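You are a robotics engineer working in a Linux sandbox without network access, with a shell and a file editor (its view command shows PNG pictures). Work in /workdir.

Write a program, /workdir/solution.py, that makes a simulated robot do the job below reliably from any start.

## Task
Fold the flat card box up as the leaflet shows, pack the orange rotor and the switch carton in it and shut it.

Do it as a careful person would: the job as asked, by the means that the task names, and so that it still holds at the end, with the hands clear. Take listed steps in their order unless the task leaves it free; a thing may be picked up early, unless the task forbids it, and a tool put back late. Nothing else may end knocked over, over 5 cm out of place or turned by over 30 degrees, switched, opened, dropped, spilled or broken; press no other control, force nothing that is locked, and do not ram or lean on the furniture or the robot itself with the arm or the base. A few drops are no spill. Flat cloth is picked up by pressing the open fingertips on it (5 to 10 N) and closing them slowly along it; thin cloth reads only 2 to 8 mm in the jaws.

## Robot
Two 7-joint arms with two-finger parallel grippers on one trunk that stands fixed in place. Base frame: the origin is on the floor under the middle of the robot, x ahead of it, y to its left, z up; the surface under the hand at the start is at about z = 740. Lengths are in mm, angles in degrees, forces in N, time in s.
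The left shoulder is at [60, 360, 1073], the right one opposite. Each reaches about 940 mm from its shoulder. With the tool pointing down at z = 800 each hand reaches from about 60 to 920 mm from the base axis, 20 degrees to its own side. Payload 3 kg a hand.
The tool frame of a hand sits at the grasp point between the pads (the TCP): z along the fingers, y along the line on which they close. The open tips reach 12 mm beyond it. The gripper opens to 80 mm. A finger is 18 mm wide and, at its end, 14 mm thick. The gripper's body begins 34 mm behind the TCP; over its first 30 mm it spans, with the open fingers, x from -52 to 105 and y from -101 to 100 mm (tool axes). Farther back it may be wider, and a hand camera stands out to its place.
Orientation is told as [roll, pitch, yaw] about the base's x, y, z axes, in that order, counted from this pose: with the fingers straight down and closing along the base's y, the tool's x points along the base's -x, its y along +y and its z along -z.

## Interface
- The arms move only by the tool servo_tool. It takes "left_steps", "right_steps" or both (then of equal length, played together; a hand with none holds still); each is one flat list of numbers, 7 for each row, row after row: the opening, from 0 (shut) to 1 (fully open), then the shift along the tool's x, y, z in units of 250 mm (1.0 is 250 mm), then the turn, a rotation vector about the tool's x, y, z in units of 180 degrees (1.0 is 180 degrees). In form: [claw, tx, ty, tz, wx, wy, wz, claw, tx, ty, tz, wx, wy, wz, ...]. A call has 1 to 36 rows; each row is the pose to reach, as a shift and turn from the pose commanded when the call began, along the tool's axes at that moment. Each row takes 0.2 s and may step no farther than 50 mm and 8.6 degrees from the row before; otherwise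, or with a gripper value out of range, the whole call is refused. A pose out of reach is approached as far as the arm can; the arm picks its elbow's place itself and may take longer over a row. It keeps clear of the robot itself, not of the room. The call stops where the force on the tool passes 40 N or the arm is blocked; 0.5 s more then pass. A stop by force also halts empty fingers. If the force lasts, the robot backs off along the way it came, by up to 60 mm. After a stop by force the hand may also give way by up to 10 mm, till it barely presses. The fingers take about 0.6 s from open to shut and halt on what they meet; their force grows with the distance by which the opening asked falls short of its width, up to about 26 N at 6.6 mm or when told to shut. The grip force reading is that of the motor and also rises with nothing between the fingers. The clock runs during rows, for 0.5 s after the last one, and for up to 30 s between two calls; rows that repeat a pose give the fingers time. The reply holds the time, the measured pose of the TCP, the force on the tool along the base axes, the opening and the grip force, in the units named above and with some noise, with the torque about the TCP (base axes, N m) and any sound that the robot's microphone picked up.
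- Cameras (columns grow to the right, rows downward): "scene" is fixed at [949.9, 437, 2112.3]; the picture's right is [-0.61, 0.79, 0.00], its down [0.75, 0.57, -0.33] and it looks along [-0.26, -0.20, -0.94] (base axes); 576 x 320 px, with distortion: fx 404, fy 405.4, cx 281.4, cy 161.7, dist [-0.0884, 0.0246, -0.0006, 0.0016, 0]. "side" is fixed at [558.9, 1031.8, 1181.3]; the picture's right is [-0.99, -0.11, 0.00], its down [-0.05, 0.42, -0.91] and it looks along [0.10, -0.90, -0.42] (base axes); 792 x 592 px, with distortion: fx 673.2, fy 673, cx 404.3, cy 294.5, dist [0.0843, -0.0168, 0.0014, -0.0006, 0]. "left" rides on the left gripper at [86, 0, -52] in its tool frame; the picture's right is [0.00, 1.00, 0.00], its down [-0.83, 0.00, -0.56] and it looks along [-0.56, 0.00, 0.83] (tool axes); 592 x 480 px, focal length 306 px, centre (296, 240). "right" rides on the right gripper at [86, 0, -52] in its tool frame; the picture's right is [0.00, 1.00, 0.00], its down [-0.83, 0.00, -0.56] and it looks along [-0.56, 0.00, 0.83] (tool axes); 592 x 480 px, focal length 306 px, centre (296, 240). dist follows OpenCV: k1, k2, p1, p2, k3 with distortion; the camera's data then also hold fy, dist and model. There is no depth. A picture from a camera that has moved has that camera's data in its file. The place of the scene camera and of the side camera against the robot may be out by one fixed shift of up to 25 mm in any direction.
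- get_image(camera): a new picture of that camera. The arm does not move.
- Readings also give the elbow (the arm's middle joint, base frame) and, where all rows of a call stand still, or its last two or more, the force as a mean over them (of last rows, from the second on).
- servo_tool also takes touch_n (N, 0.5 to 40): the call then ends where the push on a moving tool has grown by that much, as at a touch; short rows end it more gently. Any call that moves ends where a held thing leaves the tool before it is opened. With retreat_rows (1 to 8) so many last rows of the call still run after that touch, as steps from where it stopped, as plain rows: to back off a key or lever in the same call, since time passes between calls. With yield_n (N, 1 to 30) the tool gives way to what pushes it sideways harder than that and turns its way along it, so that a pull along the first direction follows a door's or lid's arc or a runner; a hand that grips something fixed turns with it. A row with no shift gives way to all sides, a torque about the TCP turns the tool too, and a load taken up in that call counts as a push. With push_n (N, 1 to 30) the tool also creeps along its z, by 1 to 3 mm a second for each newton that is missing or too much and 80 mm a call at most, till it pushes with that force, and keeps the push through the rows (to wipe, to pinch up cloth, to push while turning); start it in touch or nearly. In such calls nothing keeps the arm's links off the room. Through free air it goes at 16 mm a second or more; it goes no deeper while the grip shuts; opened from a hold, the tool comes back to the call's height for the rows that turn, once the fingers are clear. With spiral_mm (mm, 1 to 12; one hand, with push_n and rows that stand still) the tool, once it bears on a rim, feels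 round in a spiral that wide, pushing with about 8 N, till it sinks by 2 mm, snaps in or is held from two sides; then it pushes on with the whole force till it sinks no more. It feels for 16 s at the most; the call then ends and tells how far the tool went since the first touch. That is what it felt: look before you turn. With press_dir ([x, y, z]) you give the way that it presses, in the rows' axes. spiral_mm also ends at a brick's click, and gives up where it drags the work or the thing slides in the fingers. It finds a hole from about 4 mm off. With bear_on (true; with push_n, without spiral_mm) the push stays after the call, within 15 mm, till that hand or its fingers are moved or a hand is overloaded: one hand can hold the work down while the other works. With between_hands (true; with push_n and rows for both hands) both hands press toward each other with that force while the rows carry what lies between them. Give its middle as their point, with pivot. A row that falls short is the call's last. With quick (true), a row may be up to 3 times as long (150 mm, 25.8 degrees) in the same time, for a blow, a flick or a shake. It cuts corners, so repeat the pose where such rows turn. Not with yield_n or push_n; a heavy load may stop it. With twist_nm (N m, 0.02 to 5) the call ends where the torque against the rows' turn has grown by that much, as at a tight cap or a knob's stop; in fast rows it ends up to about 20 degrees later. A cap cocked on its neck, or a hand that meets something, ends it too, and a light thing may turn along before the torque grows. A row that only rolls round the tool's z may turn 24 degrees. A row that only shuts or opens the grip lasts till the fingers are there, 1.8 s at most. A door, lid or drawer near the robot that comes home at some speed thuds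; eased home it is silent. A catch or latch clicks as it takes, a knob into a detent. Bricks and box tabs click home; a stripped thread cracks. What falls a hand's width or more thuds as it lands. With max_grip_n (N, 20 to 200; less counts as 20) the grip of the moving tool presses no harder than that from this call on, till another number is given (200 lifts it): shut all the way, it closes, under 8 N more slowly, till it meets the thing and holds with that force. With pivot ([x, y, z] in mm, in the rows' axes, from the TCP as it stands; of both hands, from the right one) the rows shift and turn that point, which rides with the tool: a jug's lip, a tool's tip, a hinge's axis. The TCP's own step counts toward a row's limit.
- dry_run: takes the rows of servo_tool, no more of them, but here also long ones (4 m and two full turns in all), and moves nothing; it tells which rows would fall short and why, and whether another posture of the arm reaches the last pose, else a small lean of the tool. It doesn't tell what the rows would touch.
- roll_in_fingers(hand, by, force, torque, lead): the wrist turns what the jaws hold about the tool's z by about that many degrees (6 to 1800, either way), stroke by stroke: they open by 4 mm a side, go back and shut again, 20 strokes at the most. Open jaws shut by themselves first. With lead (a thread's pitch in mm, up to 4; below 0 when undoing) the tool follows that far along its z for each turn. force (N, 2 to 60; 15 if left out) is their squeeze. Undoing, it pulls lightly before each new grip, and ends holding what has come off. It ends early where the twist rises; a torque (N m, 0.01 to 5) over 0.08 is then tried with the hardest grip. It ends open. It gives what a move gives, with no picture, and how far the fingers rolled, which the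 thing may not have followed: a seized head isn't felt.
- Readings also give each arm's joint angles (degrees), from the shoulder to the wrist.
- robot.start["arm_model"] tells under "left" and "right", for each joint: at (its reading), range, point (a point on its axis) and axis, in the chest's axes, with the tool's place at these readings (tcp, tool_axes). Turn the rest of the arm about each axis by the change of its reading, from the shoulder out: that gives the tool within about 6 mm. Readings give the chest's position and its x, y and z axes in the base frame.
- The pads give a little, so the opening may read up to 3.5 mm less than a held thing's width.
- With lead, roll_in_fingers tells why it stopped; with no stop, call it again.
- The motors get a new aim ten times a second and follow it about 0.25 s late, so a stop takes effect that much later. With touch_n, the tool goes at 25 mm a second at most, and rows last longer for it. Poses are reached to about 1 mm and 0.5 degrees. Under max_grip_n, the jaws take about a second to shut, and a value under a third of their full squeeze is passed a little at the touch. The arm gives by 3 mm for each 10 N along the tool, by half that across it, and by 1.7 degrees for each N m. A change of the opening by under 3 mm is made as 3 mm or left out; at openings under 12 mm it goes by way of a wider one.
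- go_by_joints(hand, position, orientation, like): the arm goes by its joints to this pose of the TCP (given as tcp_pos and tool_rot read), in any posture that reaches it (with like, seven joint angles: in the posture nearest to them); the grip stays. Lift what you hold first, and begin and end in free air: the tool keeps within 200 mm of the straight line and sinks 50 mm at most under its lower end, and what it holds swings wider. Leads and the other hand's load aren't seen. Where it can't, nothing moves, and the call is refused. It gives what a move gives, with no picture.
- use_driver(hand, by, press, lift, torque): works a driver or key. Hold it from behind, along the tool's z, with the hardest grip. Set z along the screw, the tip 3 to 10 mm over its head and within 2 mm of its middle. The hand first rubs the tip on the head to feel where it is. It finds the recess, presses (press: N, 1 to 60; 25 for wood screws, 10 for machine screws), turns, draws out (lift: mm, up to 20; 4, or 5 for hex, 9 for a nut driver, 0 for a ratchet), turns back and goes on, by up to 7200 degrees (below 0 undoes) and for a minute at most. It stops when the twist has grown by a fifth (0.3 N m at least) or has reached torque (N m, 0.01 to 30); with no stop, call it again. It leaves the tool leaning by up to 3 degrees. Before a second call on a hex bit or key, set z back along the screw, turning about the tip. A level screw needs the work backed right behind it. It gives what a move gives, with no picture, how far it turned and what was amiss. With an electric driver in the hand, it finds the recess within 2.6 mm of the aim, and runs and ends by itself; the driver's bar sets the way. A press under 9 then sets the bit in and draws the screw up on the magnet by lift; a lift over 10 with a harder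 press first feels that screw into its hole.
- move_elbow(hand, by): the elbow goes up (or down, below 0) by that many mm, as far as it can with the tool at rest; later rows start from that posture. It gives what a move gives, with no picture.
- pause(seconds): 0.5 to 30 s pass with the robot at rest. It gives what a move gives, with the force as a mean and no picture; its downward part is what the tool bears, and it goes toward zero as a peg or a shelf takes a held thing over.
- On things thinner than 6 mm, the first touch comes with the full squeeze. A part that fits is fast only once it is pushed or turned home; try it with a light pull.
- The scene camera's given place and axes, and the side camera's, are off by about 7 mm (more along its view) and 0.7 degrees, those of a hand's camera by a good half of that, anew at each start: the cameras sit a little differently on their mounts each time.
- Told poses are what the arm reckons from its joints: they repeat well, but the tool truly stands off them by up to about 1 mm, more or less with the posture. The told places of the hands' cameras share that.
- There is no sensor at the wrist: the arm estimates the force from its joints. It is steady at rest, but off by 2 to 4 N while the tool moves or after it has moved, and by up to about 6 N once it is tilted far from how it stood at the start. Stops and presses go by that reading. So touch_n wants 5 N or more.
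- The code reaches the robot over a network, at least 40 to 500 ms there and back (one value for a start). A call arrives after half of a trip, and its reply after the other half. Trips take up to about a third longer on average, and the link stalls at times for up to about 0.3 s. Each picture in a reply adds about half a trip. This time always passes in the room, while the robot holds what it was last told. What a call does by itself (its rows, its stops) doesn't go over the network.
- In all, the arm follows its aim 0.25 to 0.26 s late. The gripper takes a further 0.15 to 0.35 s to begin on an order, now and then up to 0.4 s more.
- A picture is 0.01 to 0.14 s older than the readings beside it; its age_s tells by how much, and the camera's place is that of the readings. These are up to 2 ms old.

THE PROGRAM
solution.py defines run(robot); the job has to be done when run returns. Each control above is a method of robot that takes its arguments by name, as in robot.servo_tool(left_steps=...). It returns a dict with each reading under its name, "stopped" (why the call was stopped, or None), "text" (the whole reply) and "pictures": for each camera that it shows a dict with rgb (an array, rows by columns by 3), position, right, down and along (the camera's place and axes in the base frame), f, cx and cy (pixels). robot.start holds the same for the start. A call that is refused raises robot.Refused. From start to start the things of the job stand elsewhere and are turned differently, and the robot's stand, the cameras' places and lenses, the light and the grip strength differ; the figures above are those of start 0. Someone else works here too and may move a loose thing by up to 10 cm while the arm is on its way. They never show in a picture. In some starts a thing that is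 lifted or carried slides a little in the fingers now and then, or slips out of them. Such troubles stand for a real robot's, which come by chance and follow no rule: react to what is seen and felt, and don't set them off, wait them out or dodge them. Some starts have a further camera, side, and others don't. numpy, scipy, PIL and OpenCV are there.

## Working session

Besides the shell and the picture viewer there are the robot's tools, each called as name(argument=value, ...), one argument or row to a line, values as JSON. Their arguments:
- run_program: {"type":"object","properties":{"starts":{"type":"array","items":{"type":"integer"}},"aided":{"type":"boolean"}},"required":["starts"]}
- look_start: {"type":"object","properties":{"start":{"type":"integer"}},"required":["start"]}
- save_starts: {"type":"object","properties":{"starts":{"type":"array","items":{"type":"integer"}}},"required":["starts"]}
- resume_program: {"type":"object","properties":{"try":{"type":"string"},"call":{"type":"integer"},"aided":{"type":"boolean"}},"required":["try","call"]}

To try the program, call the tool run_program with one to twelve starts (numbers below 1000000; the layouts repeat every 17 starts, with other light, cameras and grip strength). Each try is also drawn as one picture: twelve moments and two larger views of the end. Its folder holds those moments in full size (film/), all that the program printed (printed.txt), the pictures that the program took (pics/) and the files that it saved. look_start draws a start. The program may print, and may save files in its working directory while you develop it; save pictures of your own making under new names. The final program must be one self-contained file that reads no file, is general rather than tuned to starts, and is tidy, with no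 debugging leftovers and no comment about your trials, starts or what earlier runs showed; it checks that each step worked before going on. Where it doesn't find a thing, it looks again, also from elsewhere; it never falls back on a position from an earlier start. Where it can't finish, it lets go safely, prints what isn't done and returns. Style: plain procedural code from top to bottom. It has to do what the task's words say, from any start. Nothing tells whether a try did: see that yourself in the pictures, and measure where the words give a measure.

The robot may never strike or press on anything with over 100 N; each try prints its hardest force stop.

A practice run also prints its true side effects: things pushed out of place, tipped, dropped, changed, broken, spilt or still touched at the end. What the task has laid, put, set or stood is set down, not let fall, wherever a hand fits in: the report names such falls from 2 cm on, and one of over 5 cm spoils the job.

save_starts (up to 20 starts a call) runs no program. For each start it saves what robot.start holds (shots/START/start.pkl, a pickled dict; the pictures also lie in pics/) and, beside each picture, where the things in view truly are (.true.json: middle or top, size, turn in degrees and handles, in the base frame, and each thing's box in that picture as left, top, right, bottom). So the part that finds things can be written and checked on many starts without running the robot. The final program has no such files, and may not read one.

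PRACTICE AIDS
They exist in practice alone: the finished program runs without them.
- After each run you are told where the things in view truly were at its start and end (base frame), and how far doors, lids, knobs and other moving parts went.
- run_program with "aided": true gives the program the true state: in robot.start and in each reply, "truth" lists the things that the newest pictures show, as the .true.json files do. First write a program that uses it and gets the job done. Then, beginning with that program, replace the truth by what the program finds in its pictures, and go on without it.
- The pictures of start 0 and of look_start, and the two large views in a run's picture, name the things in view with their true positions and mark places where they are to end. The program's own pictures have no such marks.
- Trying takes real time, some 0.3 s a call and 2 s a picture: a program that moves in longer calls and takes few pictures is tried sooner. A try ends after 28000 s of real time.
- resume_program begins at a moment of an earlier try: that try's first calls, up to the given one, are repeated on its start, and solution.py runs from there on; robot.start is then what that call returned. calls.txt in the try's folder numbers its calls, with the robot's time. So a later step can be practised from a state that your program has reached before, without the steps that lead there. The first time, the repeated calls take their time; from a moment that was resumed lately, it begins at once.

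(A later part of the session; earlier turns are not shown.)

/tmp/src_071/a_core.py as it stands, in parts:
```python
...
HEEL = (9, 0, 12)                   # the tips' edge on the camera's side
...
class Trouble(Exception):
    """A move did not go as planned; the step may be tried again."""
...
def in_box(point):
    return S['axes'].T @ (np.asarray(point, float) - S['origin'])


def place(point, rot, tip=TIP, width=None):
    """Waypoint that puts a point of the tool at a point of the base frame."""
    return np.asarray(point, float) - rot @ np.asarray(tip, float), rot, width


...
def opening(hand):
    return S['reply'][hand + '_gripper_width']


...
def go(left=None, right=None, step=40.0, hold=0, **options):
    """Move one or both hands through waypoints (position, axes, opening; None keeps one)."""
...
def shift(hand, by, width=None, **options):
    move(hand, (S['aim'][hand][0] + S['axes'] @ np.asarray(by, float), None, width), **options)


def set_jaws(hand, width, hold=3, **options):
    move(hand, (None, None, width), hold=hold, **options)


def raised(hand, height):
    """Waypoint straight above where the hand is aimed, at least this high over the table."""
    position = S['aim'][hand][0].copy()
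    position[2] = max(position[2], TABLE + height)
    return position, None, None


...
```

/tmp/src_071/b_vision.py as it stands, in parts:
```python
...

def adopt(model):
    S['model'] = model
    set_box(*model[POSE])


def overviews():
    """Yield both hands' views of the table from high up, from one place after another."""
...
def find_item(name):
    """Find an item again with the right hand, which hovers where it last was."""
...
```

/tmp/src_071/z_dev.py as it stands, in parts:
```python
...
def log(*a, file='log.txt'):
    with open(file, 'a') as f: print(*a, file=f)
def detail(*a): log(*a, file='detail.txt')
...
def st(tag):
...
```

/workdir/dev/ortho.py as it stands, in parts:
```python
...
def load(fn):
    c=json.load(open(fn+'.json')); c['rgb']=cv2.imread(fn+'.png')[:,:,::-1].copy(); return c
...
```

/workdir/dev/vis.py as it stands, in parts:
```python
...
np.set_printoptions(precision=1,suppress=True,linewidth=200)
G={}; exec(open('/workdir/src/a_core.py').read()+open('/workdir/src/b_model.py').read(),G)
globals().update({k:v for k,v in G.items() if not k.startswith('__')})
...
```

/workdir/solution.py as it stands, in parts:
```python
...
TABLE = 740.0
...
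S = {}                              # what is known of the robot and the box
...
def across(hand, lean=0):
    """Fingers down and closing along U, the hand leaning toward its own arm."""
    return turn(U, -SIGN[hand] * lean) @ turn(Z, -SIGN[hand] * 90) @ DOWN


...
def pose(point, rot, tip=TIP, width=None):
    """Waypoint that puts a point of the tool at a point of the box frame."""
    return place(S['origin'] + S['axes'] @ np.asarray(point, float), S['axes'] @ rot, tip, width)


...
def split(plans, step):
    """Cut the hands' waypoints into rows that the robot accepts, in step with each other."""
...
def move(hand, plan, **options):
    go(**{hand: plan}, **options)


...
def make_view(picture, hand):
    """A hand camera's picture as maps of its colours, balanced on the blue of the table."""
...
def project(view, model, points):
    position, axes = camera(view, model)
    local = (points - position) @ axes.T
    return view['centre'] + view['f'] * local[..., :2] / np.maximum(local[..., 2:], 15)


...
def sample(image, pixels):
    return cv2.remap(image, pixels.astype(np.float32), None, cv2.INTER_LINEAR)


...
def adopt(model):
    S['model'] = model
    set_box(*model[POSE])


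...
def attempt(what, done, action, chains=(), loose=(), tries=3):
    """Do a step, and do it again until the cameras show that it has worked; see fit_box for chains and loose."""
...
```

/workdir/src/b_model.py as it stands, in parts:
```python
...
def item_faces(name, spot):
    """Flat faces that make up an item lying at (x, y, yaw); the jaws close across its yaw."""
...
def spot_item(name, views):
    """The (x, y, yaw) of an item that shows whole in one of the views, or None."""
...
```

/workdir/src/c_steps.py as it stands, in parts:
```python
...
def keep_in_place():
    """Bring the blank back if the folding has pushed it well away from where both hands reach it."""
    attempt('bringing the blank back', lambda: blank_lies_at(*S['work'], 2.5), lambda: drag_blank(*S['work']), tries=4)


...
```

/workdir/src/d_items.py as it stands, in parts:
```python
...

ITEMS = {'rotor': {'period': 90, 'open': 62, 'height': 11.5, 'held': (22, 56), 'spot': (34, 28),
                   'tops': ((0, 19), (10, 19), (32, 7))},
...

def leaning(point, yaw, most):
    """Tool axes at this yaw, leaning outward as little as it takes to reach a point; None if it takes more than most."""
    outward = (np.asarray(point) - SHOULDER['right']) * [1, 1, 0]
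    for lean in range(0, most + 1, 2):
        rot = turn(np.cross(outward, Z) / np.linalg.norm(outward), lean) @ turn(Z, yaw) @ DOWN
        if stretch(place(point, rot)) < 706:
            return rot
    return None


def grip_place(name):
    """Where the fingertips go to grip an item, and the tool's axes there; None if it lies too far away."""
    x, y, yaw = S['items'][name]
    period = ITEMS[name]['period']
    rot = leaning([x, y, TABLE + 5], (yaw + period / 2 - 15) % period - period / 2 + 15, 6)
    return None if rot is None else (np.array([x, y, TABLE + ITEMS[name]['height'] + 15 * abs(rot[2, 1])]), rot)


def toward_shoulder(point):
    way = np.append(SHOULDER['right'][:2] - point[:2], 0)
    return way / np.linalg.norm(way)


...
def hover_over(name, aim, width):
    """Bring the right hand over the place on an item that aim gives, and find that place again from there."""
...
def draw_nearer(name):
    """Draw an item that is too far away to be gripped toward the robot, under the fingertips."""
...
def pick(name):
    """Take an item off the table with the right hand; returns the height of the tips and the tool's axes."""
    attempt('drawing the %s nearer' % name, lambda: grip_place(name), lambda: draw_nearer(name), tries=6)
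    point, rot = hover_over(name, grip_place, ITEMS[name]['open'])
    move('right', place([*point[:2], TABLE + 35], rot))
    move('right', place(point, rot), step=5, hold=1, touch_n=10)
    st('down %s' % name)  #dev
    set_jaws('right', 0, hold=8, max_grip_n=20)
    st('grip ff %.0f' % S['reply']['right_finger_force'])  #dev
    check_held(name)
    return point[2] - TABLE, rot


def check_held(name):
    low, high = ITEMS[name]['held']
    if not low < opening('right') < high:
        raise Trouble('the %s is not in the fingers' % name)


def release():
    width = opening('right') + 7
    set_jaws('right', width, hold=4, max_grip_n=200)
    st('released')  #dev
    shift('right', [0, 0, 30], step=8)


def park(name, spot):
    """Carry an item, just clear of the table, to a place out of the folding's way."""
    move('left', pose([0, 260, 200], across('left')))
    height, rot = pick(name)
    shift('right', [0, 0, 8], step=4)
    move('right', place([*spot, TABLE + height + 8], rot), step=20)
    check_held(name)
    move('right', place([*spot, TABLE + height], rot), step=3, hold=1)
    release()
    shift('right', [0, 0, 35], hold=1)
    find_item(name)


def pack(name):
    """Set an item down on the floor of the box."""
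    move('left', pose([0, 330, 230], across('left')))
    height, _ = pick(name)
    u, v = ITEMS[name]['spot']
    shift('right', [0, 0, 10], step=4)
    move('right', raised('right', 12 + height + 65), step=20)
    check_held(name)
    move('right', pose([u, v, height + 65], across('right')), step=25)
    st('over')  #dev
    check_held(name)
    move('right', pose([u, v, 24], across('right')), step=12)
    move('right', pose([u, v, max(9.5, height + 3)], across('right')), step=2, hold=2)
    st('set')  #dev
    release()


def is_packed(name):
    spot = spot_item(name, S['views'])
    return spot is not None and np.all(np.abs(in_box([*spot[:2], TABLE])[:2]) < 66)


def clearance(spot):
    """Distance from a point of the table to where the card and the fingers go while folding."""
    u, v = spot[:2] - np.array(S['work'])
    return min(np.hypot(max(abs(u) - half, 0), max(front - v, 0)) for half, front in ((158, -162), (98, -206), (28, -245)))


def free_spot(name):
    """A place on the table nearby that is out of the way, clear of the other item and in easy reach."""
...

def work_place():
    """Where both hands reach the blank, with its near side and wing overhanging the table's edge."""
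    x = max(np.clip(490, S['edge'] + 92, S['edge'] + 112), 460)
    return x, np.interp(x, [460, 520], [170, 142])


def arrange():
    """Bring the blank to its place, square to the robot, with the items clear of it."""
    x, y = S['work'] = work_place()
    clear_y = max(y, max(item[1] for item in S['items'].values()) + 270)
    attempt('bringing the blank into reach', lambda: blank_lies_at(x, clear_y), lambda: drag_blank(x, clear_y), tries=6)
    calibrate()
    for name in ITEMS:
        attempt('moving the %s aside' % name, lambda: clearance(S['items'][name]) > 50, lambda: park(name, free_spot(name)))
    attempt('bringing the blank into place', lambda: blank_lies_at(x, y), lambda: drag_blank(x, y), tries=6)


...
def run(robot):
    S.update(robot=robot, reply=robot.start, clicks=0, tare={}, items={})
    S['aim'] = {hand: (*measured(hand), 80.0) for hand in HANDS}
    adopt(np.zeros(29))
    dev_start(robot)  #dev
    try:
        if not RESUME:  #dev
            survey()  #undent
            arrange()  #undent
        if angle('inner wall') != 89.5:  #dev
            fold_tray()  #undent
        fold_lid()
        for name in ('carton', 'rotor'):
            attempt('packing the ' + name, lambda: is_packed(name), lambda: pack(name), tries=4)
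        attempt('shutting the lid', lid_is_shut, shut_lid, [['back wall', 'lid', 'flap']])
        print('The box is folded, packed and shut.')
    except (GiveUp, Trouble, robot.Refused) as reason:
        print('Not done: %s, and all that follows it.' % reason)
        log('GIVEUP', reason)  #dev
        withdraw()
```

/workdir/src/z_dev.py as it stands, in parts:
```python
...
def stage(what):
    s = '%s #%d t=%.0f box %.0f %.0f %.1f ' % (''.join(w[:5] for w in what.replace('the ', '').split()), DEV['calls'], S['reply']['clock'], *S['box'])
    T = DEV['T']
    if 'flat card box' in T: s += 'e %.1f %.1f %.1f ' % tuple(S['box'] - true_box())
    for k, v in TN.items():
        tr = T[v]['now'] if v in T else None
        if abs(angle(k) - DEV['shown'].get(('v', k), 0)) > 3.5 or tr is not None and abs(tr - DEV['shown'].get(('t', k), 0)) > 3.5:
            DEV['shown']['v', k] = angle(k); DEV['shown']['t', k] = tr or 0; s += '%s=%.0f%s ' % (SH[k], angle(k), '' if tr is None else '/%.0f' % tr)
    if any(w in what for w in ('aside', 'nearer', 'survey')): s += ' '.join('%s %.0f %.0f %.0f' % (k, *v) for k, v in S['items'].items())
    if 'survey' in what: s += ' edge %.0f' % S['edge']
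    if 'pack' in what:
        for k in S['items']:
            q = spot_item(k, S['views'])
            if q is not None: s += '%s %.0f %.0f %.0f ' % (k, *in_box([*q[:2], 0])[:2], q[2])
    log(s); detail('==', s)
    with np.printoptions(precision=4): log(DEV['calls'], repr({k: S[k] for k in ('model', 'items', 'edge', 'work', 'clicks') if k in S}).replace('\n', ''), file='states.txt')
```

```bash
cd /workdir; python3 - <<'E'
import re
def sub(path, old, new):
    s=open(path).read(); assert s.count(old)==1,(path,old,s.count(old)); open(path,'w').write(s.replace(old,new))
D='src/d_items.py'
sub(D,"""    attempt('drawing the %s nearer' % name, lambda: grip_place(name), lambda: draw_nearer(name), tries=6)
    point, rot""","""    attempt('drawing the %s nearer' % name, lambda: grip_place(name), lambda: draw_nearer(name), tries=6)
    move('left', pose([0, 330, 230], across('left')))
    point, rot""")
sub(D,"""    move('left', pose([0, 260, 200], across('left')))
    height, rot = pick""","""    height, rot = pick""")
sub(D,"""    move('left', pose([0, 330, 230], across('left')))
    height, _ = pick""","""    height, _ = pick""")
E
./mk vision; cat /tmp/t5.py | head -30; cat > /tmp/t7.py <<'E'
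import glob,json
from PIL import Image
exec(open('/workdir/solution.py').read())
def pic(f):
    d=json.load(open(f+'.json')); d['rgb']=np.array(Image.open(f+'.png').convert('RGB')); return d
adopt(np.zeros(29))
for r in sorted(glob.glob('/workdir/runs/06[45]*')):
    vs=[make_view(pic(r+'/pics/003_left'),'left'),make_view(pic(r+'/pics/004_right'),'right')]
    x, y = np.meshgrid(np.arange(200, 1100, 4), np.arange(-600, 900, 4), indexing='ij')
    P=np.dstack([x,y,0*x+TABLE]); t=sum(sample(v['table'],project(v,S['model'],P)) for v in vs)>0.5
    t=cv2.morphologyEx(np.uint8(t),cv2.MORPH_OPEN,np.ones((3,3),np.uint8))
    e=200+4*np.median(t[:,130:240].argmax(0)); i=int((e+30-200)/4); ys=y[0][t[i:i+30].mean(0)>0.3]
    print(r[-7:],int(r.split('start')[1])%17,e,ys.min(),ys.max())
E
python3 /tmp/t7.py
```

```text
exec(open('/workdir/dev/vis.py').read())
LAY=eval(re.search(r'LAY = (.*)',open('src/z_dev.py').read()).group(1)); ims=[]
for t in ['061_start0','061_start2','061_start3','061_start5','061_start9','061_start14','058_start11']:
    R=records(t); vs=[view(r) for r in R[1:3]]; t0=time.time(); S['model']=np.zeros(29); S['items']={}
    m=search_box(vs,S['model']); S['model']=m; out=''
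    for n,k,o,per in (('rotor','orange rotor',45,90),('carton','switch carton',0,180)):
        q=spot_item(n,vs); T=R[2]['items'][k]
        if q is None: out+=' %s NONE'%n; continue
        S['items'][n]=q; d=q-[*T['centre'][:2],T['yaw']+o]; d[2]=(d[2]+per/2)%per-per/2; out+=' %s'%d
    map_table(vs); ims.append(np.uint8(np.clip(S['margins']*3+(S['margins']>0)*60,0,255))[::-1,::-1])
    print(t,m[:3]-R[2]['box'],box_shows(vs,m),out,S['edge'],min(LAY.items(),key=lambda kv:np.hypot(kv[0][0]-m[0],kv[0][1]-m[1]))[1],'%.1fs'%(time.time()-t0))
ims.append(ims[0]*0); cv2.imwrite('dev/m.png',np.vstack([np.hstack(ims[:4]),np.hstack(ims[4:])]))
import pickle
for t,n,r,m in pickle.load(open('/tmp/items.pkl','rb')):
    S['model']=m; q=spot_item(n,[view(r)]); k,o,per={'rotor':('orange rotor',45,90),'carton':('switch carton',0,180)}[n]; T=r['items'][k]
    if q is None: print(n[0],'NONE',r['file'],end='; '); continue
    d=q-[*T['centre'][:2],T['yaw']+o]; d[2]=(d[2]+per/2)%per-per/2; print(n[0],d,end='; ')
start21 4 404.0 -356 632
start23 6 504.0 -252 672
start24 7 508.0 -360 676
start25 8 356.0 -256 616
start17 0 504.0 -264 676
start18 1 352.0 -312 616Traceback (most recent call last):
  File "/tmp/t7.py", line 8, in <module>
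    vs=[make_view(pic(r+'/pics/003_left'),'left'),make_view(pic(r+'/pics/004_right'),'right')]
                  ~~~^^^^^^^^^^^^^^^^^^^^
  File "/tmp/t7.py", line 5, in pic
    d=json.load(open(f+'.json')); d['rgb']=np.array(Image.open(f+'.png').convert('RGB')); return d
                ~~~~^^^^^^^^^^^
FileNotFoundError: [Errno 2] No such file or directory: '/workdir/runs/065_start20/pics/003_left.json'
```

```bash
cd /workdir; grep -h "touch" runs/0*/detail.txt runs/00*/printed.txt 2>/dev/null | cut -c1-200 | sort | uniq -c | sort -rn | head -5; cat > dev/ed.py <<'E'
import re
def sub(path, old, new):
    s=open(path).read(); assert s.count(old)==1,(path,old,s.count(old)); open(path,'w').write(s.replace(old,new))
def func(path, name, new):
    s=open(path).read(); m=re.search(r'^def %s\(.*?(?=^def |^# ---|\Z)'%name, s, re.S|re.M); assert m,name
    open(path,'w').write(s[:m.start()]+(new.strip('\n')+'\n\n\n' if new else '')+s[m.end():])
A='/workdir/src/a_core.py'; M='/workdir/src/b_model.py'; B='/workdir/src/b_vision.py'; C='/workdir/src/c_steps.py'; D='/workdir/src/d_items.py'; ZD='/workdir/src/z_dev.py'
E
python3 - <<'E'
exec(open('/workdir/dev/ed.py').read())
s=open(D).read(); i=s.index('ITEMS = {'); j=s.index('def leaning')
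s=s[:i]+'''# For each item: the turn after which it looks the same, the jaws' opening and the tips' height to grip it,
# its spot in the box, and places on its top (how far from its middle, how high) to slide it by.
ITEMS = {'rotor': {'period': 90, 'open': 62, 'height': 11.5, 'spot': (34, 28), 'tops': ((0, 19), (10, 19), (32, 7))},
         'carton': {'period': 180, 'open': 70, 'height': 5.0, 'spot': (-42, -18), 'tops': ((0, 18), (10, 18), (17, 18))}}


'''+s[j:]; open(D,'w').write(s)
func(D,'draw_nearer','''
def slide_item(top, rot, by):
    """Bear on an item's top with the shut fingertips and slide it by this much."""
    move('right', place(top + 12 * Z, rot, HEEL), step=15, hold=1)
    move('right', place(top - 2.5 * Z, rot, HEEL), step=2, hold=1)
    st('on top')  #dev
    move('right', place(top - 2.5 * Z + by, rot, HEEL), step=6, hold=1)
    st('drawn')  #dev
    shift('right', [0, 0, 20], step=6)
    shift('right', [0, 0, 40], hold=1)


def draw_nearer(name):
    """Draw an item that is too far away to be gripped toward the robot."""
    top, rot = hover_over(name, draw_place, 0)
    slide_item(top, rot, 55 * toward_shoulder(top))
    find_item(name)
''')
func(D,'check_held','''
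def check_held(name):
    """If the fingers have closed on nothing, see where the item is now."""
    if opening('right') < 12:
        move('right', raised('right', 150), step=25)
        set_jaws('right', 80, max_grip_n=200)
        find_item(name)
        raise Trouble('the %s is not in the fingers' % name)


def set_down(waypoint):
    """Lower a held item to this waypoint, or until it bears on something, and let it go."""
    try:
        move('right', waypoint, step=3, hold=2, touch_n=8)
    except Trouble as touch:
        print('setting down: %s' % touch)
        log('TOUCH', touch)  #dev
    st('set')  #dev
    set_jaws('right', min(opening('right') + 7, 80), hold=4, max_grip_n=200)
    st('released')  #dev
    shift('right', [0, 0, 30], step=8)
''')
func(D,'release','')
func(D,'park','''
def park(name, spot):
    """Carry an item, just clear of the table, to a place out of the folding's way."""
    height, rot = pick(name)
    shift('right', [0, 0, 10], step=4)
    move('right', place([*spot, TABLE + height + 10], rot), step=20)
    check_held(name)
    set_down(place([*spot, TABLE + height], rot))
    shift('right', [0, 0, 35], hold=1)
    find_item(name)
''')
func(D,'pack','''
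def is_in_box(name):
    return np.abs(in_box([*S['items'][name][:2], TABLE])[:2]).max() < 90


def excess(name):
    """How far (u, v) an item reaches beyond the part of the floor that the wings and the flap leave free."""
    outline = np.array([in_box(point)[:2] for point in np.vstack(item_faces(name, S['items'][name]))])
    return np.maximum(outline.max(0) - (85, 88), 0) + np.minimum(outline.min(0) + (85, 72), 0)


def is_packed(name):
    if not is_in_box(name):
        return False
    move('right', pose([0, 0, 150], across('right'), width=80), hold=1)
    find_item(name)
    log('inside %s %.0f %.0f %.0f' % (name, *in_box([*S['items'][name][:2], 0])[:2], S['items'][name][2]), excess(name))  #dev
    return not excess(name).any()


def carry_in(name):
    """Set an item down on the floor of the box."""
    height, _ = pick(name)
    u, v = ITEMS[name]['spot']
    shift('right', [0, 0, 10], step=4)
    move('right', raised('right', height + 84), step=20)
    check_held(name)
    move('right', pose([u, v, height + 72], across('right')), step=25)
    st('over')  #dev
    check_held(name)
    move('right', pose([u, v, height + 32], across('right')), step=12)
    check_held(name)
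    set_down(pose([u, v, max(9.5, height + 3)], across('right')))
    S['items'][name] = np.append((S['origin'] + S['axes'] @ [u, v, 0])[:2], 90)


def nudge(name):
    """Slide an item that lies in the box away from its walls."""
    top, rot, _ = place([*S['items'][name][:2], TABLE + 3 + ITEMS[name]['tops'][0][1]], S['axes'] @ across('right'), (0, 0, 0))
    move('right', place(top + 60 * Z, rot, HEEL, 0), hold=3)
    slide_item(top, rot, -S['axes'][:, :2] @ (excess(name) + 8 * np.sign(excess(name))))


def pack(name):
    attempt('packing the ' + name, lambda: is_packed(name), lambda: (nudge if is_in_box(name) else carry_in)(name), tries=5)
''')
s=open(D).read(); i=s.rindex('def is_packed(name):'); j=s.index('def clearance'); open(D,'w').write(s[:i]+s[j:])
sub(D,"""            attempt('packing the ' + name, lambda: is_packed(name), lambda: pack(name), tries=4)
""","""            pack(name)
""")
sub(D,"""    top, rot, _ = place([*S['items'][name][:2], TABLE + 3 + ITEMS[name]['tops'][0][1]], S['axes'] @ across('right'), (0, 0, 0))
""","""    top, rot = np.append(S['items'][name][:2], TABLE + 3 + ITEMS[name]['tops'][0][1]), S['axes'] @ across('right')
""")
sub(D,'''def work_place():''','''def clear_items(room):
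    for name in ITEMS:
        attempt('moving the %s aside' % name, lambda: clearance(S['items'][name]) > room, lambda: park(name, free_spot(name)), tries=4)


def work_place():''')
sub(D,"""    for name in ITEMS:
        attempt('moving the %s aside' % name, lambda: clearance(S['items'][name]) > 50, lambda: park(name, free_spot(name)))
""","""    clear_items(50)
""")
sub(C,'''    """Bring the blank back if the folding has pushed it well away from where both hands reach it."""
''','''    """Clear the way again, and bring the blank back if it has been pushed well away from where both hands reach it."""
    clear_items(30)
''')
sub(B,'''        adopt(model)
        if np.all(np.abs(model - expected)''','''        adopt(model)
        for name in ITEMS:
            spot = spot_item(name, S['views'])
            if spot is not None:
                S['items'][name] = spot
        if np.all(np.abs(model - expected)''')
s=open(ZD).read(); i=s.index("    if 'pack' in what:"); j=s.index("    log(s); detail('==', s)"); open(ZD,'w').write(s[:i]+s[j:])
E
./mk vision; python3 -c "
exec(open('/workdir/solution.py').read()); print('ok')"; sed -n '/^def pick/,/^def check_held/p' src/d_items.py
```

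```text
      1 touchR t=12 L[ 1.3 69.1  5.3] F[-2.9  5.8 14.7] w0 R[-115.5  -54.3    3.2] F[ 0.8  0.2 -0.3] w80 | box [ 1. -1.  1.] y0.0 t0 
      1 touchL t=7 L[ 0.4 69.7  5.5] F[0.4 2.9 0.5] w0 R[-115.   -54.8   14.2] F[ 0.9 -0.7 -0.9] w80 | box [0. 0. 1.] y0.0 t0 
ok
def pick(name):
    """Take an item off the table with the right hand; returns the height of the tips and the tool's axes."""
    attempt('drawing the %s nearer' % name, lambda: grip_place(name), lambda: draw_nearer(name), tries=6)
    move('left', pose([0, 330, 230], across('left')))
    point, rot = hover_over(name, grip_place, ITEMS[name]['open'])
    move('right', place([*point[:2], TABLE + 35], rot))
    move('right', place(point, rot), step=5, hold=1, touch_n=10)
    st('down %s' % name)  #dev
    set_jaws('right', 0, hold=8, max_grip_n=20)
    st('grip ff %.0f' % S['reply']['right_finger_force'])  #dev
    check_held(name)
    return point[2] - TABLE, rot


def check_held(name):
```

```bash
cd /workdir; python3 - <<'E'
exec(open('/workdir/dev/ed.py').read())
func(D,'park','''
def carry(name, path):
    """Take a held item along waypoints and set it down at the last; where the way is blocked, put it back."""
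    position, rot, width = S['aim']['right']
    try:
        shift('right', [0, 0, 10], step=4)
        for waypoint in path[:-1]:
            move('right', waypoint, step=20)
            st('carry')  #dev
            check_held(name)
    except Trouble:
        if opening('right') < 75:
            move('right', [raised('right', 95), (position + 78 * Z, rot, width)], step=20)
            set_down((position, rot, width))
        raise
    set_down(path[-1])


def park(name, spot):
    """Carry an item, just clear of the table, to a place out of the folding's way."""
    height, rot = pick(name)
    carry(name, [place([*spot, TABLE + height + lift], rot) for lift in (10, 0)])
    shift('right', [0, 0, 35], hold=1)
    find_item(name)
''')
func(D,'carry_in','''
def carry_in(name):
    """Set an item down on the floor of the box."""
    height, _ = pick(name)
    u, v = ITEMS[name]['spot']
    heights = (height + 72, height + 28, max(9.5, height + 3))      # any lower, and the gripper's body rests on the walls
    carry(name, [raised('right', height + 84)] + [pose([u, v, z], across('right')) for z in heights])
    S['items'][name] = np.append((S['origin'] + S['axes'] @ [u, v, 0])[:2], 90)
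''')
E
./mk vision
```

```text
(no output)
```

run_program(
  starts=[34,35,39,43,46,49,50,59,44,37],
)

```text
start 34: the program ran to its end; ended at 732 s after 436 calls; force stops 0; side effects: none; picture: runs/072_start34/film.png
truly, at the start (base frame, mm): flat card box middle [639.0, 216.0, 741.0], turned 23.0 degrees; orange rotor middle [727.0, -183.0, 749.0], turned 5.0 degrees; flat card box inside top [638.0, 217.0, 743.0], turned 23.0 degrees; switch carton middle [779.0, -59.0, 749.0], turned 52.0 degrees; flat card box left back ear middle [487.0, 274.0, 741.0], turned to 0.0 degrees (shut 90.0, open 0.0); flat card box back wall middle [595.0, 320.0, 741.0], turned to -0.0 degrees (shut 90.0, open 0.0); flat card box left lid wing middle [453.0, 381.0, 741.0], turned to 0.0 degrees (shut 90.0, open 0.0); flat card box lid middle [553.0, 420.0, 741.0], turned to -0.0 degrees (shut 90.0, open 0.0); flat card box left side middle [530.0, 170.0, 741.0], turned to 0.0 degrees (shut 90.0, open 0.0); flat card box inner wall middle [706.0, 57.0, 741.0], turned to -0.0 degrees (shut 90.0, open 0.0); flat card box right back ear middle [704.0, 365.0, 741.0], turned to 0.0 degrees (shut 90.0, open 0.0); flat card box left front ear middle [574.0, 66.0, 741.0], turned to -0.0 degrees (shut 90.0, open 0.0); flat card box wall top middle [695.0, 84.0, 741.0], turned to -0.0 degrees (shut 90.0, open 0.0); flat card box right lid wing middle [651.0, 465.0, 741.0], turned to 0.0 degrees (shut 90.0, open 0.0); flat card box right side middle [748.0, 262.0, 741.0], turned to -0.0 degrees (shut 90.0, open 0.0); flat card box lid flap middle [513.0, 515.0, 741.0], turned to 0.0 degrees (shut 90.0, open 0.0)
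truly, at the end (base frame, mm): flat card box middle [595.0, 90.0, 741.0], turned 0.0 degrees; orange rotor middle [629.0, 117.0, 752.0], turned 135.0 degrees; flat card box inside top [595.0, 91.0, 743.0], turned 0.0 degrees; switch carton middle [555.0, 70.0, 752.0], turned 90.0 degrees; flat card box wall top middle [595.0, 6.0, 795.0], turned to 80.9 degrees (shut 90.0, open 0.0); flat card box lid flap middle [595.0, 14.0, 775.0], turned to 88.5 degrees (shut 90.0, open 0.0); flat card box front wall middle [595.0, 3.0, 768.0], turned to 89.5 degrees (shut 90.0, open 0.0); flat card box inner wall middle [595.0, 10.0, 769.0], turned to 98.3 degrees (shut 90.0, open 0.0); flat card box right front ear middle [658.0, 6.0, 768.0], turned to 89.6 degrees (shut 90.0, open 0.0); flat card box left front ear middle [532.0, 6.0, 768.0], turned to 89.6 degrees (shut 90.0, open 0.0); flat card box lid middle [595.0, 97.0, 796.0], turned to 91.2 degrees (shut 90.0, open 0.0); flat card box right lid wing middle [682.0, 93.0, 775.0], turned to 89.0 degrees (shut 90.0, open 0.0); flat card box left lid wing middle [507.0, 93.0, 775.0], turned to 87.9 degrees (shut 90.0, open 0.0); flat card box right side middle [687.0, 90.0, 768.0], turned to 89.2 degrees (shut 90.0, open 0.0); flat card box left side middle [503.0, 90.0, 768.0], turned to 89.2 degrees (shut 90.0, open 0.0); flat card box back wall middle [595.0, 177.0, 768.0], turned to 87.8 degrees (shut 90.0, open 0.0)
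truly, parts that move: flat card box left back ear turns from 90 (shut) to 0 (open) degrees: 0 at the start, -2.3 to 169 on the way, 89.6 at the end; flat card box back wall turns from 90 (shut) to 0 (open) degrees: -0 at the start, -0.2 to 90.5 on the way, 87.8 at the end; flat card box left lid wing turns from 90 (shut) to 0 (open) degrees: 0 at the start, 0 to 165.6 on the way, 87.9 at the end; flat card box lid turns from 90 (shut) to 0 (open) degrees: -0 at the start, -0.5 to 91.2 on the way, 91.2 at the end; flat card box left side turns from 90 (shut) to 0 (open) degrees: 0 at the start, -0.8 to 136.2 on the way, 89.2 at the end; flat card box inner wall turns from 90 (shut) to 0 (open) degrees: -0 at the start, -0 to 108.3 on the way, 98.3 at the end; flat card box right back ear turns from 90 (shut) to 0 (open) degrees: 0 at the start, -0.4 to 167.7 on the way, 89.5 at the end; flat card box left front ear turns from 90 (shut) to 0 (open) degrees: -0 at the start, -2.2 to 163.2 on the way, 89.6 at the end
The box is folded, packed and shut.

start 35: the program ran to its end; ended at 750 s after 433 calls; force stops 0; side effects: none; picture: runs/072_start35/film.png
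truly, at the start (base frame, mm): flat card box middle [599.0, 75.0, 741.0], turned 0.0 degrees; orange rotor middle [602.0, -228.0, 749.0], turned -91.0 degrees; flat card box inside top [599.0, 77.0, 743.0], turned 0.0 degrees; switch carton middle [424.0, -190.0, 749.0], turned -151.0 degrees; flat card box back wall middle [600.0, 189.0, 741.0], turned to -0.0 degrees (shut 90.0, open 0.0); flat card box left back ear middle [482.0, 189.0, 741.0], turned to 0.0 degrees (shut 90.0, open 0.0); flat card box left side middle [481.0, 76.0, 741.0], turned to 0.0 degrees (shut 90.0, open 0.0); flat card box lid middle [600.0, 297.0, 741.0], turned to 0.0 degrees (shut 90.0, open 0.0); flat card box right back ear middle [718.0, 187.0, 741.0], turned to 0.0 degrees (shut 90.0, open 0.0); flat card box right side middle [717.0, 75.0, 741.0], turned to 0.0 degrees (shut 90.0, open 0.0); flat card box left lid wing middle [493.0, 301.0, 741.0], turned to 0.0 degrees (shut 90.0, open 0.0); flat card box right lid wing middle [708.0, 300.0, 741.0], turned to 0.0 degrees (shut 90.0, open 0.0); flat card box inner wall middle [598.0, -97.0, 741.0], turned to -0.0 degrees (shut 90.0, open 0.0); flat card box front wall middle [599.0, -38.0, 741.0], turned to -0.0 degrees (shut 90.0, open 0.0); flat card box left front ear middle [481.0, -36.0, 741.0], turned to -0.0 degrees (shut 90.0, open 0.0); flat card box wall top middle [599.0, -68.0, 741.0], turned to -0.0 degrees (shut 90.0, open 0.0)
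truly, at the end (base frame, mm): flat card box middle [461.0, 174.0, 741.0], turned -1.0 degrees; orange rotor middle [495.0, 205.0, 752.0], turned -46.0 degrees; flat card box inside top [461.0, 176.0, 743.0], turned -1.0 degrees; switch carton middle [419.0, 156.0, 752.0], turned -91.0 degrees; flat card box wall top middle [460.0, 91.0, 795.0], turned to 89.6 degrees (shut 90.0, open 0.0); flat card box lid flap middle [460.0, 99.0, 773.0], turned to 87.8 degrees (shut 90.0, open 0.0); flat card box front wall middle [460.0, 88.0, 768.0], turned to 89.5 degrees (shut 90.0, open 0.0); flat card box inner wall middle [460.0, 95.0, 768.0], turned to 89.6 degrees (shut 90.0, open 0.0); flat card box left front ear middle [397.0, 92.0, 768.0], turned to 89.6 degrees (shut 90.0, open 0.0); flat card box right front ear middle [523.0, 90.0, 768.0], turned to 89.6 degrees (shut 90.0, open 0.0); flat card box lid middle [461.0, 181.0, 795.0], turned to 91.9 degrees (shut 90.0, open 0.0); flat card box left lid wing middle [373.0, 179.0, 774.0], turned to 88.5 degrees (shut 90.0, open 0.0); flat card box right lid wing middle [548.0, 177.0, 774.0], turned to 89.3 degrees (shut 90.0, open 0.0); flat card box left side middle [369.0, 175.0, 768.0], turned to 89.3 degrees (shut 90.0, open 0.0); flat card box right side middle [553.0, 173.0, 768.0], turned to 89.3 degrees (shut 90.0, open 0.0); flat card box back wall middle [462.0, 262.0, 768.0], turned to 87.9 degrees (shut 90.0, open 0.0)
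truly, parts that move: flat card box back wall turns from 90 (shut) to 0 (open) degrees: -0 at the start, -0.2 to 90.5 on the way, 87.9 at the end; flat card box left back ear turns from 90 (shut) to 0 (open) degrees: 0 at the start, -2.6 to 169.2 on the way, 89.5 at the end; flat card box left side turns from 90 (shut) to 0 (open) degrees: 0 at the start, -0.1 to 136.4 on the way, 89.3 at the end; flat card box lid turns from 90 (shut) to 0 (open) degrees: 0 at the start, -0.7 to 91.9 on the way, 91.9 at the end; flat card box right back ear turns from 90 (shut) to 0 (open) degrees: 0 at the start, -0.5 to 172 on the way, 89.5 at the end; flat card box right side turns from 90 (shut) to 0 (open) degrees: 0 at the start, 0 to 134.7 on the way, 89.3 at the end; flat card box left lid wing turns from 90 (shut) to 0 (open) degrees: 0 at the start, 0 to 166 on the way, 88.5 at the end; flat card box right lid wing turns from 90 (shut) to 0 (open) degrees: 0 at the start, 0 to 168.1 on the way, 89.3 at the end
The box is folded, packed and shut.

start 39: the program ran to its end; ended at 751 s after 458 calls; force stops 0; side effects: none; picture: runs/072_start39/film.png
truly, at the start (base frame, mm): flat card box middle [746.0, 295.0, 741.0], turned 17.0 degrees; orange rotor middle [747.0, -68.0, 749.0], turned -125.0 degrees; flat card box inside top [745.0, 297.0, 743.0], turned 17.0 degrees; switch carton middle [609.0, -36.0, 749.0], turned -30.0 degrees; flat card box left back ear middle [600.0, 368.0, 741.0], turned to 0.0 degrees (shut 90.0, open 0.0); flat card box left side middle [633.0, 260.0, 741.0], turned to 0.0 degrees (shut 90.0, open 0.0); flat card box left lid wing middle [577.0, 478.0, 741.0], turned to 0.0 degrees (shut 90.0, open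 0.0); flat card box back wall middle [713.0, 403.0, 741.0], turned to -0.0 degrees (shut 90.0, open 0.0); flat card box lid middle [681.0, 507.0, 741.0], turned to 0.0 degrees (shut 90.0, open 0.0); flat card box left front ear middle [666.0, 153.0, 741.0], turned to -0.0 degrees (shut 90.0, open 0.0); flat card box lid flap middle [651.0, 605.0, 741.0], turned to 0.0 degrees (shut 90.0, open 0.0); flat card box front wall middle [779.0, 187.0, 741.0], turned to -0.0 degrees (shut 90.0, open 0.0); flat card box right back ear middle [826.0, 437.0, 741.0], turned to 0.0 degrees (shut 90.0, open 0.0); flat card box right lid wing middle [783.0, 541.0, 741.0], turned to 0.0 degrees (shut 90.0, open 0.0); flat card box wall top middle [788.0, 158.0, 741.0], turned to -0.0 degrees (shut 90.0, open 0.0); flat card box right side middle [859.0, 330.0, 741.0], turned to 0.0 degrees (shut 90.0, open 0.0)
truly, at the end (base frame, mm): flat card box middle [594.0, 87.0, 741.0], turned -1.0 degrees; orange rotor middle [631.0, 115.0, 752.0], turned -47.0 degrees; flat card box inside top [594.0, 89.0, 743.0], turned -1.0 degrees; switch carton middle [554.0, 67.0, 752.0], turned 89.0 degrees; flat card box wall top middle [593.0, 3.0, 795.0], turned to 87.5 degrees (shut 90.0, open 0.0); flat card box lid flap middle [593.0, 11.0, 772.0], turned to 87.9 degrees (shut 90.0, open 0.0); flat card box front wall middle [592.0, 0.0, 768.0], turned to 89.5 degrees (shut 90.0, open 0.0); flat card box inner wall middle [593.0, 7.0, 769.0], turned to 91.7 degrees (shut 90.0, open 0.0); flat card box right front ear middle [655.0, 2.0, 768.0], turned to 89.6 degrees (shut 90.0, open 0.0); flat card box left front ear middle [530.0, 5.0, 768.0], turned to 89.6 degrees (shut 90.0, open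 0.0); flat card box lid middle [595.0, 94.0, 794.0], turned to 91.9 degrees (shut 90.0, open 0.0); flat card box right lid wing middle [682.0, 88.0, 774.0], turned to 88.8 degrees (shut 90.0, open 0.0); flat card box left lid wing middle [507.0, 92.0, 774.0], turned to 87.9 degrees (shut 90.0, open 0.0); flat card box right side middle [686.0, 85.0, 768.0], turned to 89.3 degrees (shut 90.0, open 0.0); flat card box left side middle [503.0, 89.0, 768.0], turned to 89.3 degrees (shut 90.0, open 0.0); flat card box back wall middle [596.0, 174.0, 768.0], turned to 88.1 degrees (shut 90.0, open 0.0)
truly, parts that move: flat card box left back ear turns from 90 (shut) to 0 (open) degrees: 0 at the start, -2.5 to 169.1 on the way, 90 at the end; flat card box left side turns from 90 (shut) to 0 (open) degrees: 0 at the start, -0.1 to 136.4 on the way, 89.3 at the end; flat card box left lid wing turns from 90 (shut) to 0 (open) degrees: 0 at the start, 0 to 165 on the way, 87.9 at the end; flat card box back wall turns from 90 (shut) to 0 (open) degrees: -0 at the start, -0.1 to 90.5 on the way, 88.1 at the end; flat card box lid turns from 90 (shut) to 0 (open) degrees: 0 at the start, -0.6 to 91.9 on the way, 91.9 at the end; flat card box left front ear turns from 90 (shut) to 0 (open) degrees: -0 at the start, -2.5 to 161.8 on the way, 89.6 at the end; flat card box lid flap turns from 90 (shut) to 0 (open) degrees: 0 at the start, 0 to 114.3 on the way, 87.9 at the end; flat card box front wall turns from 90 (shut) to 0 (open) degrees: -0 at the start, -0 to 90.5 on the way, 89.5 at the end
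setting down: stopped in row 3 (right hand): the force on the tool changed by as much as was asked; the commanded pose now lies on the row's line, as far along as the tool got
The box is folded, packed and shut.

start 43: the program ran to its end; ended at 687 s after 355 calls; force stops 0; side effects: none; picture: runs/072_start43/film.png
truly, at the start (base frame, mm): flat card box middle [655.0, -17.0, 741.0], turned -7.0 degrees; orange rotor middle [915.0, -151.0, 749.0], turned -81.0 degrees; flat card box inside top [655.0, -15.0, 743.0], turned -7.0 degrees; switch carton middle [570.0, -297.0, 749.0], turned 144.0 degrees; flat card box left back ear middle [550.0, 109.0, 741.0], turned to 0.0 degrees (shut 90.0, open 0.0); flat card box left lid wing middle [574.0, 219.0, 741.0], turned to 0.0 degrees (shut 90.0, open 0.0); flat card box left side middle [537.0, -3.0, 741.0], turned to 0.0 degrees (shut 90.0, open 0.0); flat card box left front ear middle [525.0, -115.0, 741.0], turned to -0.0 degrees (shut 90.0, open 0.0); flat card box back wall middle [668.0, 96.0, 741.0], turned to -0.0 degrees (shut 90.0, open 0.0); flat card box lid middle [680.0, 203.0, 741.0], turned to 0.0 degrees (shut 90.0, open 0.0); flat card box inner wall middle [635.0, -188.0, 741.0], turned to -0.0 degrees (shut 90.0, open 0.0); flat card box wall top middle [639.0, -159.0, 741.0], turned to -0.0 degrees (shut 90.0, open 0.0); flat card box front wall middle [642.0, -129.0, 741.0], turned to -0.0 degrees (shut 90.0, open 0.0); flat card box lid flap middle [692.0, 306.0, 741.0], turned to 0.0 degrees (shut 90.0, open 0.0); flat card box right back ear middle [785.0, 82.0, 741.0], turned to 0.0 degrees (shut 90.0, open 0.0); flat card box right lid wing middle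 [787.0, 194.0, 741.0], turned to 0.0 degrees (shut 90.0, open 0.0)
truly, at the end (base frame, mm): flat card box middle [599.0, 94.0, 742.0], turned -1.0 degrees; orange rotor middle [915.0, -151.0, 749.0], turned -81.0 degrees; flat card box inside top [599.0, 95.0, 743.0], turned -1.0 degrees; switch carton middle [570.0, -297.0, 749.0], turned 144.0 degrees; flat card box wall top middle [598.0, 10.0, 795.0], turned to 87.1 degrees (shut 90.0, open 0.0); flat card box front wall middle [598.0, 7.0, 768.0], turned to 89.5 degrees (shut 90.0, open 0.0); flat card box inner wall middle [598.0, 14.0, 769.0], turned to 92.1 degrees (shut 90.0, open 0.0); flat card box right front ear middle [660.0, 10.0, 769.0], turned to 89.6 degrees (shut 90.0, open 0.0); flat card box left front ear middle [535.0, 11.0, 769.0], turned to 89.6 degrees (shut 90.0, open 0.0); flat card box lid middle [602.0, 315.0, 741.0], turned to 0.0 degrees (shut 90.0, open 0.0); flat card box right lid wing middle [689.0, 317.0, 762.0], turned to 89.9 degrees (shut 90.0, open 0.0); flat card box lid flap middle [603.0, 418.0, 742.0], turned to 0.0 degrees (shut 90.0, open 0.0); flat card box left lid wing middle [494.0, 320.0, 743.0], turned to 3.3 degrees (shut 90.0, open 0.0); flat card box right side middle [691.0, 93.0, 768.0], turned to 89.0 degrees (shut 90.0, open 0.0); flat card box left side middle [507.0, 95.0, 768.0], turned to 89.0 degrees (shut 90.0, open 0.0); flat card box back wall middle [600.0, 207.0, 742.0], turned to -0.0 degrees (shut 90.0, open 0.0)
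truly, parts that move: flat card box left back ear turns from 90 (shut) to 0 (open) degrees: 0 at the start, -2.7 to 171.5 on the way, 92.3 at the end; flat card box left lid wing turns from 90 (shut) to 0 (open) degrees: 0 at the start, -0.2 to 3.3 on the way, 3.3 at the end; flat card box left side turns from 90 (shut) to 0 (open) degrees: 0 at the start, -1.1 to 136.5 on the way, 89 at the end; flat card box left front ear turns from 90 (shut) to 0 (open) degrees: -0 at the start, -2.6 to 164.8 on the way, 89.6 at the end; flat card box back wall turns from 90 (shut) to 0 (open) degrees: -0 at the start, -0.2 to 0.1 on the way, -0 at the end; flat card box lid turns from 90 (shut) to 0 (open) degrees: 0 at the start, 0 to 0.1 on the way, 0 at the end; flat card box inner wall turns from 90 (shut) to 0 (open) degrees: -0 at the start, -0 to 107.7 on the way, 92.1 at the end; flat card box wall top turns from 90 (shut) to 0 (open) degrees: -0 at the start, -0.2 to 98.7 on the way, 87.1 at the end
Not done: folding the near wing, and all that follows it.

start 46: the program ran to its end; ended at 781 s after 478 calls; force stops 1, the hardest at 40 N; side effects: none; picture: runs/072_start46/film.png
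truly, at the start (base frame, mm): flat card box middle [652.0, 215.0, 741.0], turned 29.0 degrees; orange rotor middle [752.0, -101.0, 749.0], turned 27.0 degrees; flat card box inside top [652.0, 217.0, 743.0], turned 29.0 degrees; switch carton middle [580.0, -40.0, 749.0], turned -43.0 degrees; flat card box left back ear middle [494.0, 256.0, 741.0], turned to 0.0 degrees (shut 90.0, open 0.0); flat card box left lid wing middle [449.0, 359.0, 741.0], turned to 0.0 degrees (shut 90.0, open 0.0); flat card box back wall middle [597.0, 314.0, 741.0], turned to -0.0 degrees (shut 90.0, open 0.0); flat card box lid middle [544.0, 408.0, 741.0], turned to -0.0 degrees (shut 90.0, open 0.0); flat card box left side middle [549.0, 157.0, 741.0], turned to 0.0 degrees (shut 90.0, open 0.0); flat card box left front ear middle [605.0, 59.0, 741.0], turned to -0.0 degrees (shut 90.0, open 0.0); flat card box lid flap middle [493.0, 498.0, 741.0], turned to 0.0 degrees (shut 90.0, open 0.0); flat card box right lid wing middle [636.0, 464.0, 741.0], turned to 0.0 degrees (shut 90.0, open 0.0); flat card box right back ear middle [700.0, 371.0, 741.0], turned to 0.0 degrees (shut 90.0, open 0.0); flat card box inner wall middle [737.0, 65.0, 741.0], turned to -0.0 degrees (shut 90.0, open 0.0); flat card box wall top middle [723.0, 90.0, 741.0], turned to -0.0 degrees (shut 90.0, open 0.0); flat card box right side middle [755.0, 273.0, 741.0], turned to -0.0 degrees (shut 90.0, open 0.0)
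truly, at the end (base frame, mm): flat card box middle [544.0, 134.0, 741.0], turned -2.0 degrees; orange rotor middle [579.0, 161.0, 752.0], turned 132.0 degrees; flat card box inside top [544.0, 135.0, 743.0], turned -2.0 degrees; switch carton middle [501.0, 117.0, 752.0], turned 89.0 degrees; flat card box wall top middle [541.0, 50.0, 795.0], turned to 81.9 degrees (shut 90.0, open 0.0); flat card box lid flap middle [541.0, 58.0, 776.0], turned to 88.7 degrees (shut 90.0, open 0.0); flat card box front wall middle [541.0, 47.0, 768.0], turned to 89.5 degrees (shut 90.0, open 0.0); flat card box inner wall middle [541.0, 54.0, 769.0], turned to 97.2 degrees (shut 90.0, open 0.0); flat card box right front ear middle [603.0, 48.0, 768.0], turned to 89.6 degrees (shut 90.0, open 0.0); flat card box left front ear middle [478.0, 53.0, 768.0], turned to 89.6 degrees (shut 90.0, open 0.0); flat card box lid middle [544.0, 141.0, 796.0], turned to 90.9 degrees (shut 90.0, open 0.0); flat card box right lid wing middle [632.0, 134.0, 776.0], turned to 88.7 degrees (shut 90.0, open 0.0); flat card box left lid wing middle [456.0, 140.0, 776.0], turned to 87.9 degrees (shut 90.0, open 0.0); flat card box right side middle [636.0, 130.0, 768.0], turned to 89.1 degrees (shut 90.0, open 0.0); flat card box left side middle [452.0, 137.0, 768.0], turned to 89.1 degrees (shut 90.0, open 0.0); flat card box back wall middle [547.0, 221.0, 768.0], turned to 87.9 degrees (shut 90.0, open 0.0)
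truly, parts that move: flat card box left back ear turns from 90 (shut) to 0 (open) degrees: 0 at the start, -0.9 to 172 on the way, 89.9 at the end; flat card box left lid wing turns from 90 (shut) to 0 (open) degrees: 0 at the start, 0 to 164.4 on the way, 87.9 at the end; flat card box back wall turns from 90 (shut) to 0 (open) degrees: -0 at the start, -0.6 to 90.5 on the way, 87.9 at the end; flat card box lid turns from 90 (shut) to 0 (open) degrees: -0 at the start, -0.8 to 90.9 on the way, 90.9 at the end; flat card box left side turns from 90 (shut) to 0 (open) degrees: 0 at the start, -0.1 to 135 on the way, 89.1 at the end; flat card box left front ear turns from 90 (shut) to 0 (open) degrees: -0 at the start, -0.8 to 162 on the way, 89.6 at the end; flat card box lid flap turns from 90 (shut) to 0 (open) degrees: 0 at the start, 0 to 109.8 on the way, 88.7 at the end; flat card box right lid wing turns from 90 (shut) to 0 (open) degrees: 0 at the start, 0 to 167.7 on the way, 88.7 at the end
setting down: stopped in row 3 (right hand): the force on the tool changed by as much as was asked; the commanded pose now lies on the row's line, as far along as the tool got
folding and locking the front wall: stopped in row 9 (right hand): the force on the tool passed its limit at 40 N
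The box is folded, packed and shut.

start 49: the program ran to its end; ended at 667 s after 406 calls; force stops 0; side effects: none; picture: runs/072_start49/film.png
truly, at the start (base frame, mm): flat card box middle [539.0, 113.0, 741.0], turned 15.0 degrees; orange rotor middle [677.0, -138.0, 749.0], turned 134.0 degrees; flat card box inside top [538.0, 114.0, 743.0], turned 15.0 degrees; switch carton middle [479.0, -195.0, 749.0], turned 67.0 degrees; flat card box back wall middle [510.0, 222.0, 741.0], turned to -0.0 degrees (shut 90.0, open 0.0); flat card box right back ear middle [624.0, 252.0, 741.0], turned to 0.0 degrees (shut 90.0, open 0.0); flat card box lid middle [482.0, 327.0, 741.0], turned to -0.0 degrees (shut 90.0, open 0.0); flat card box right side middle [653.0, 143.0, 741.0], turned to 0.0 degrees (shut 90.0, open 0.0); flat card box right lid wing middle [585.0, 357.0, 741.0], turned to 0.0 degrees (shut 90.0, open 0.0); flat card box left front ear middle [453.0, -26.0, 741.0], turned to -0.0 degrees (shut 90.0, open 0.0); flat card box left back ear middle [396.0, 191.0, 741.0], turned to 0.0 degrees (shut 90.0, open 0.0); flat card box inner wall middle [583.0, -54.0, 741.0], turned to -0.0 degrees (shut 90.0, open 0.0); flat card box left lid wing middle [377.0, 302.0, 741.0], turned to 0.0 degrees (shut 90.0, open 0.0); flat card box wall top middle [575.0, -26.0, 741.0], turned to -0.0 degrees (shut 90.0, open 0.0); flat card box left side middle [424.0, 82.0, 741.0], turned to 0.0 degrees (shut 90.0, open 0.0); flat card box front wall middle [568.0, 3.0, 741.0], turned to -0.0 degrees (shut 90.0, open 0.0)
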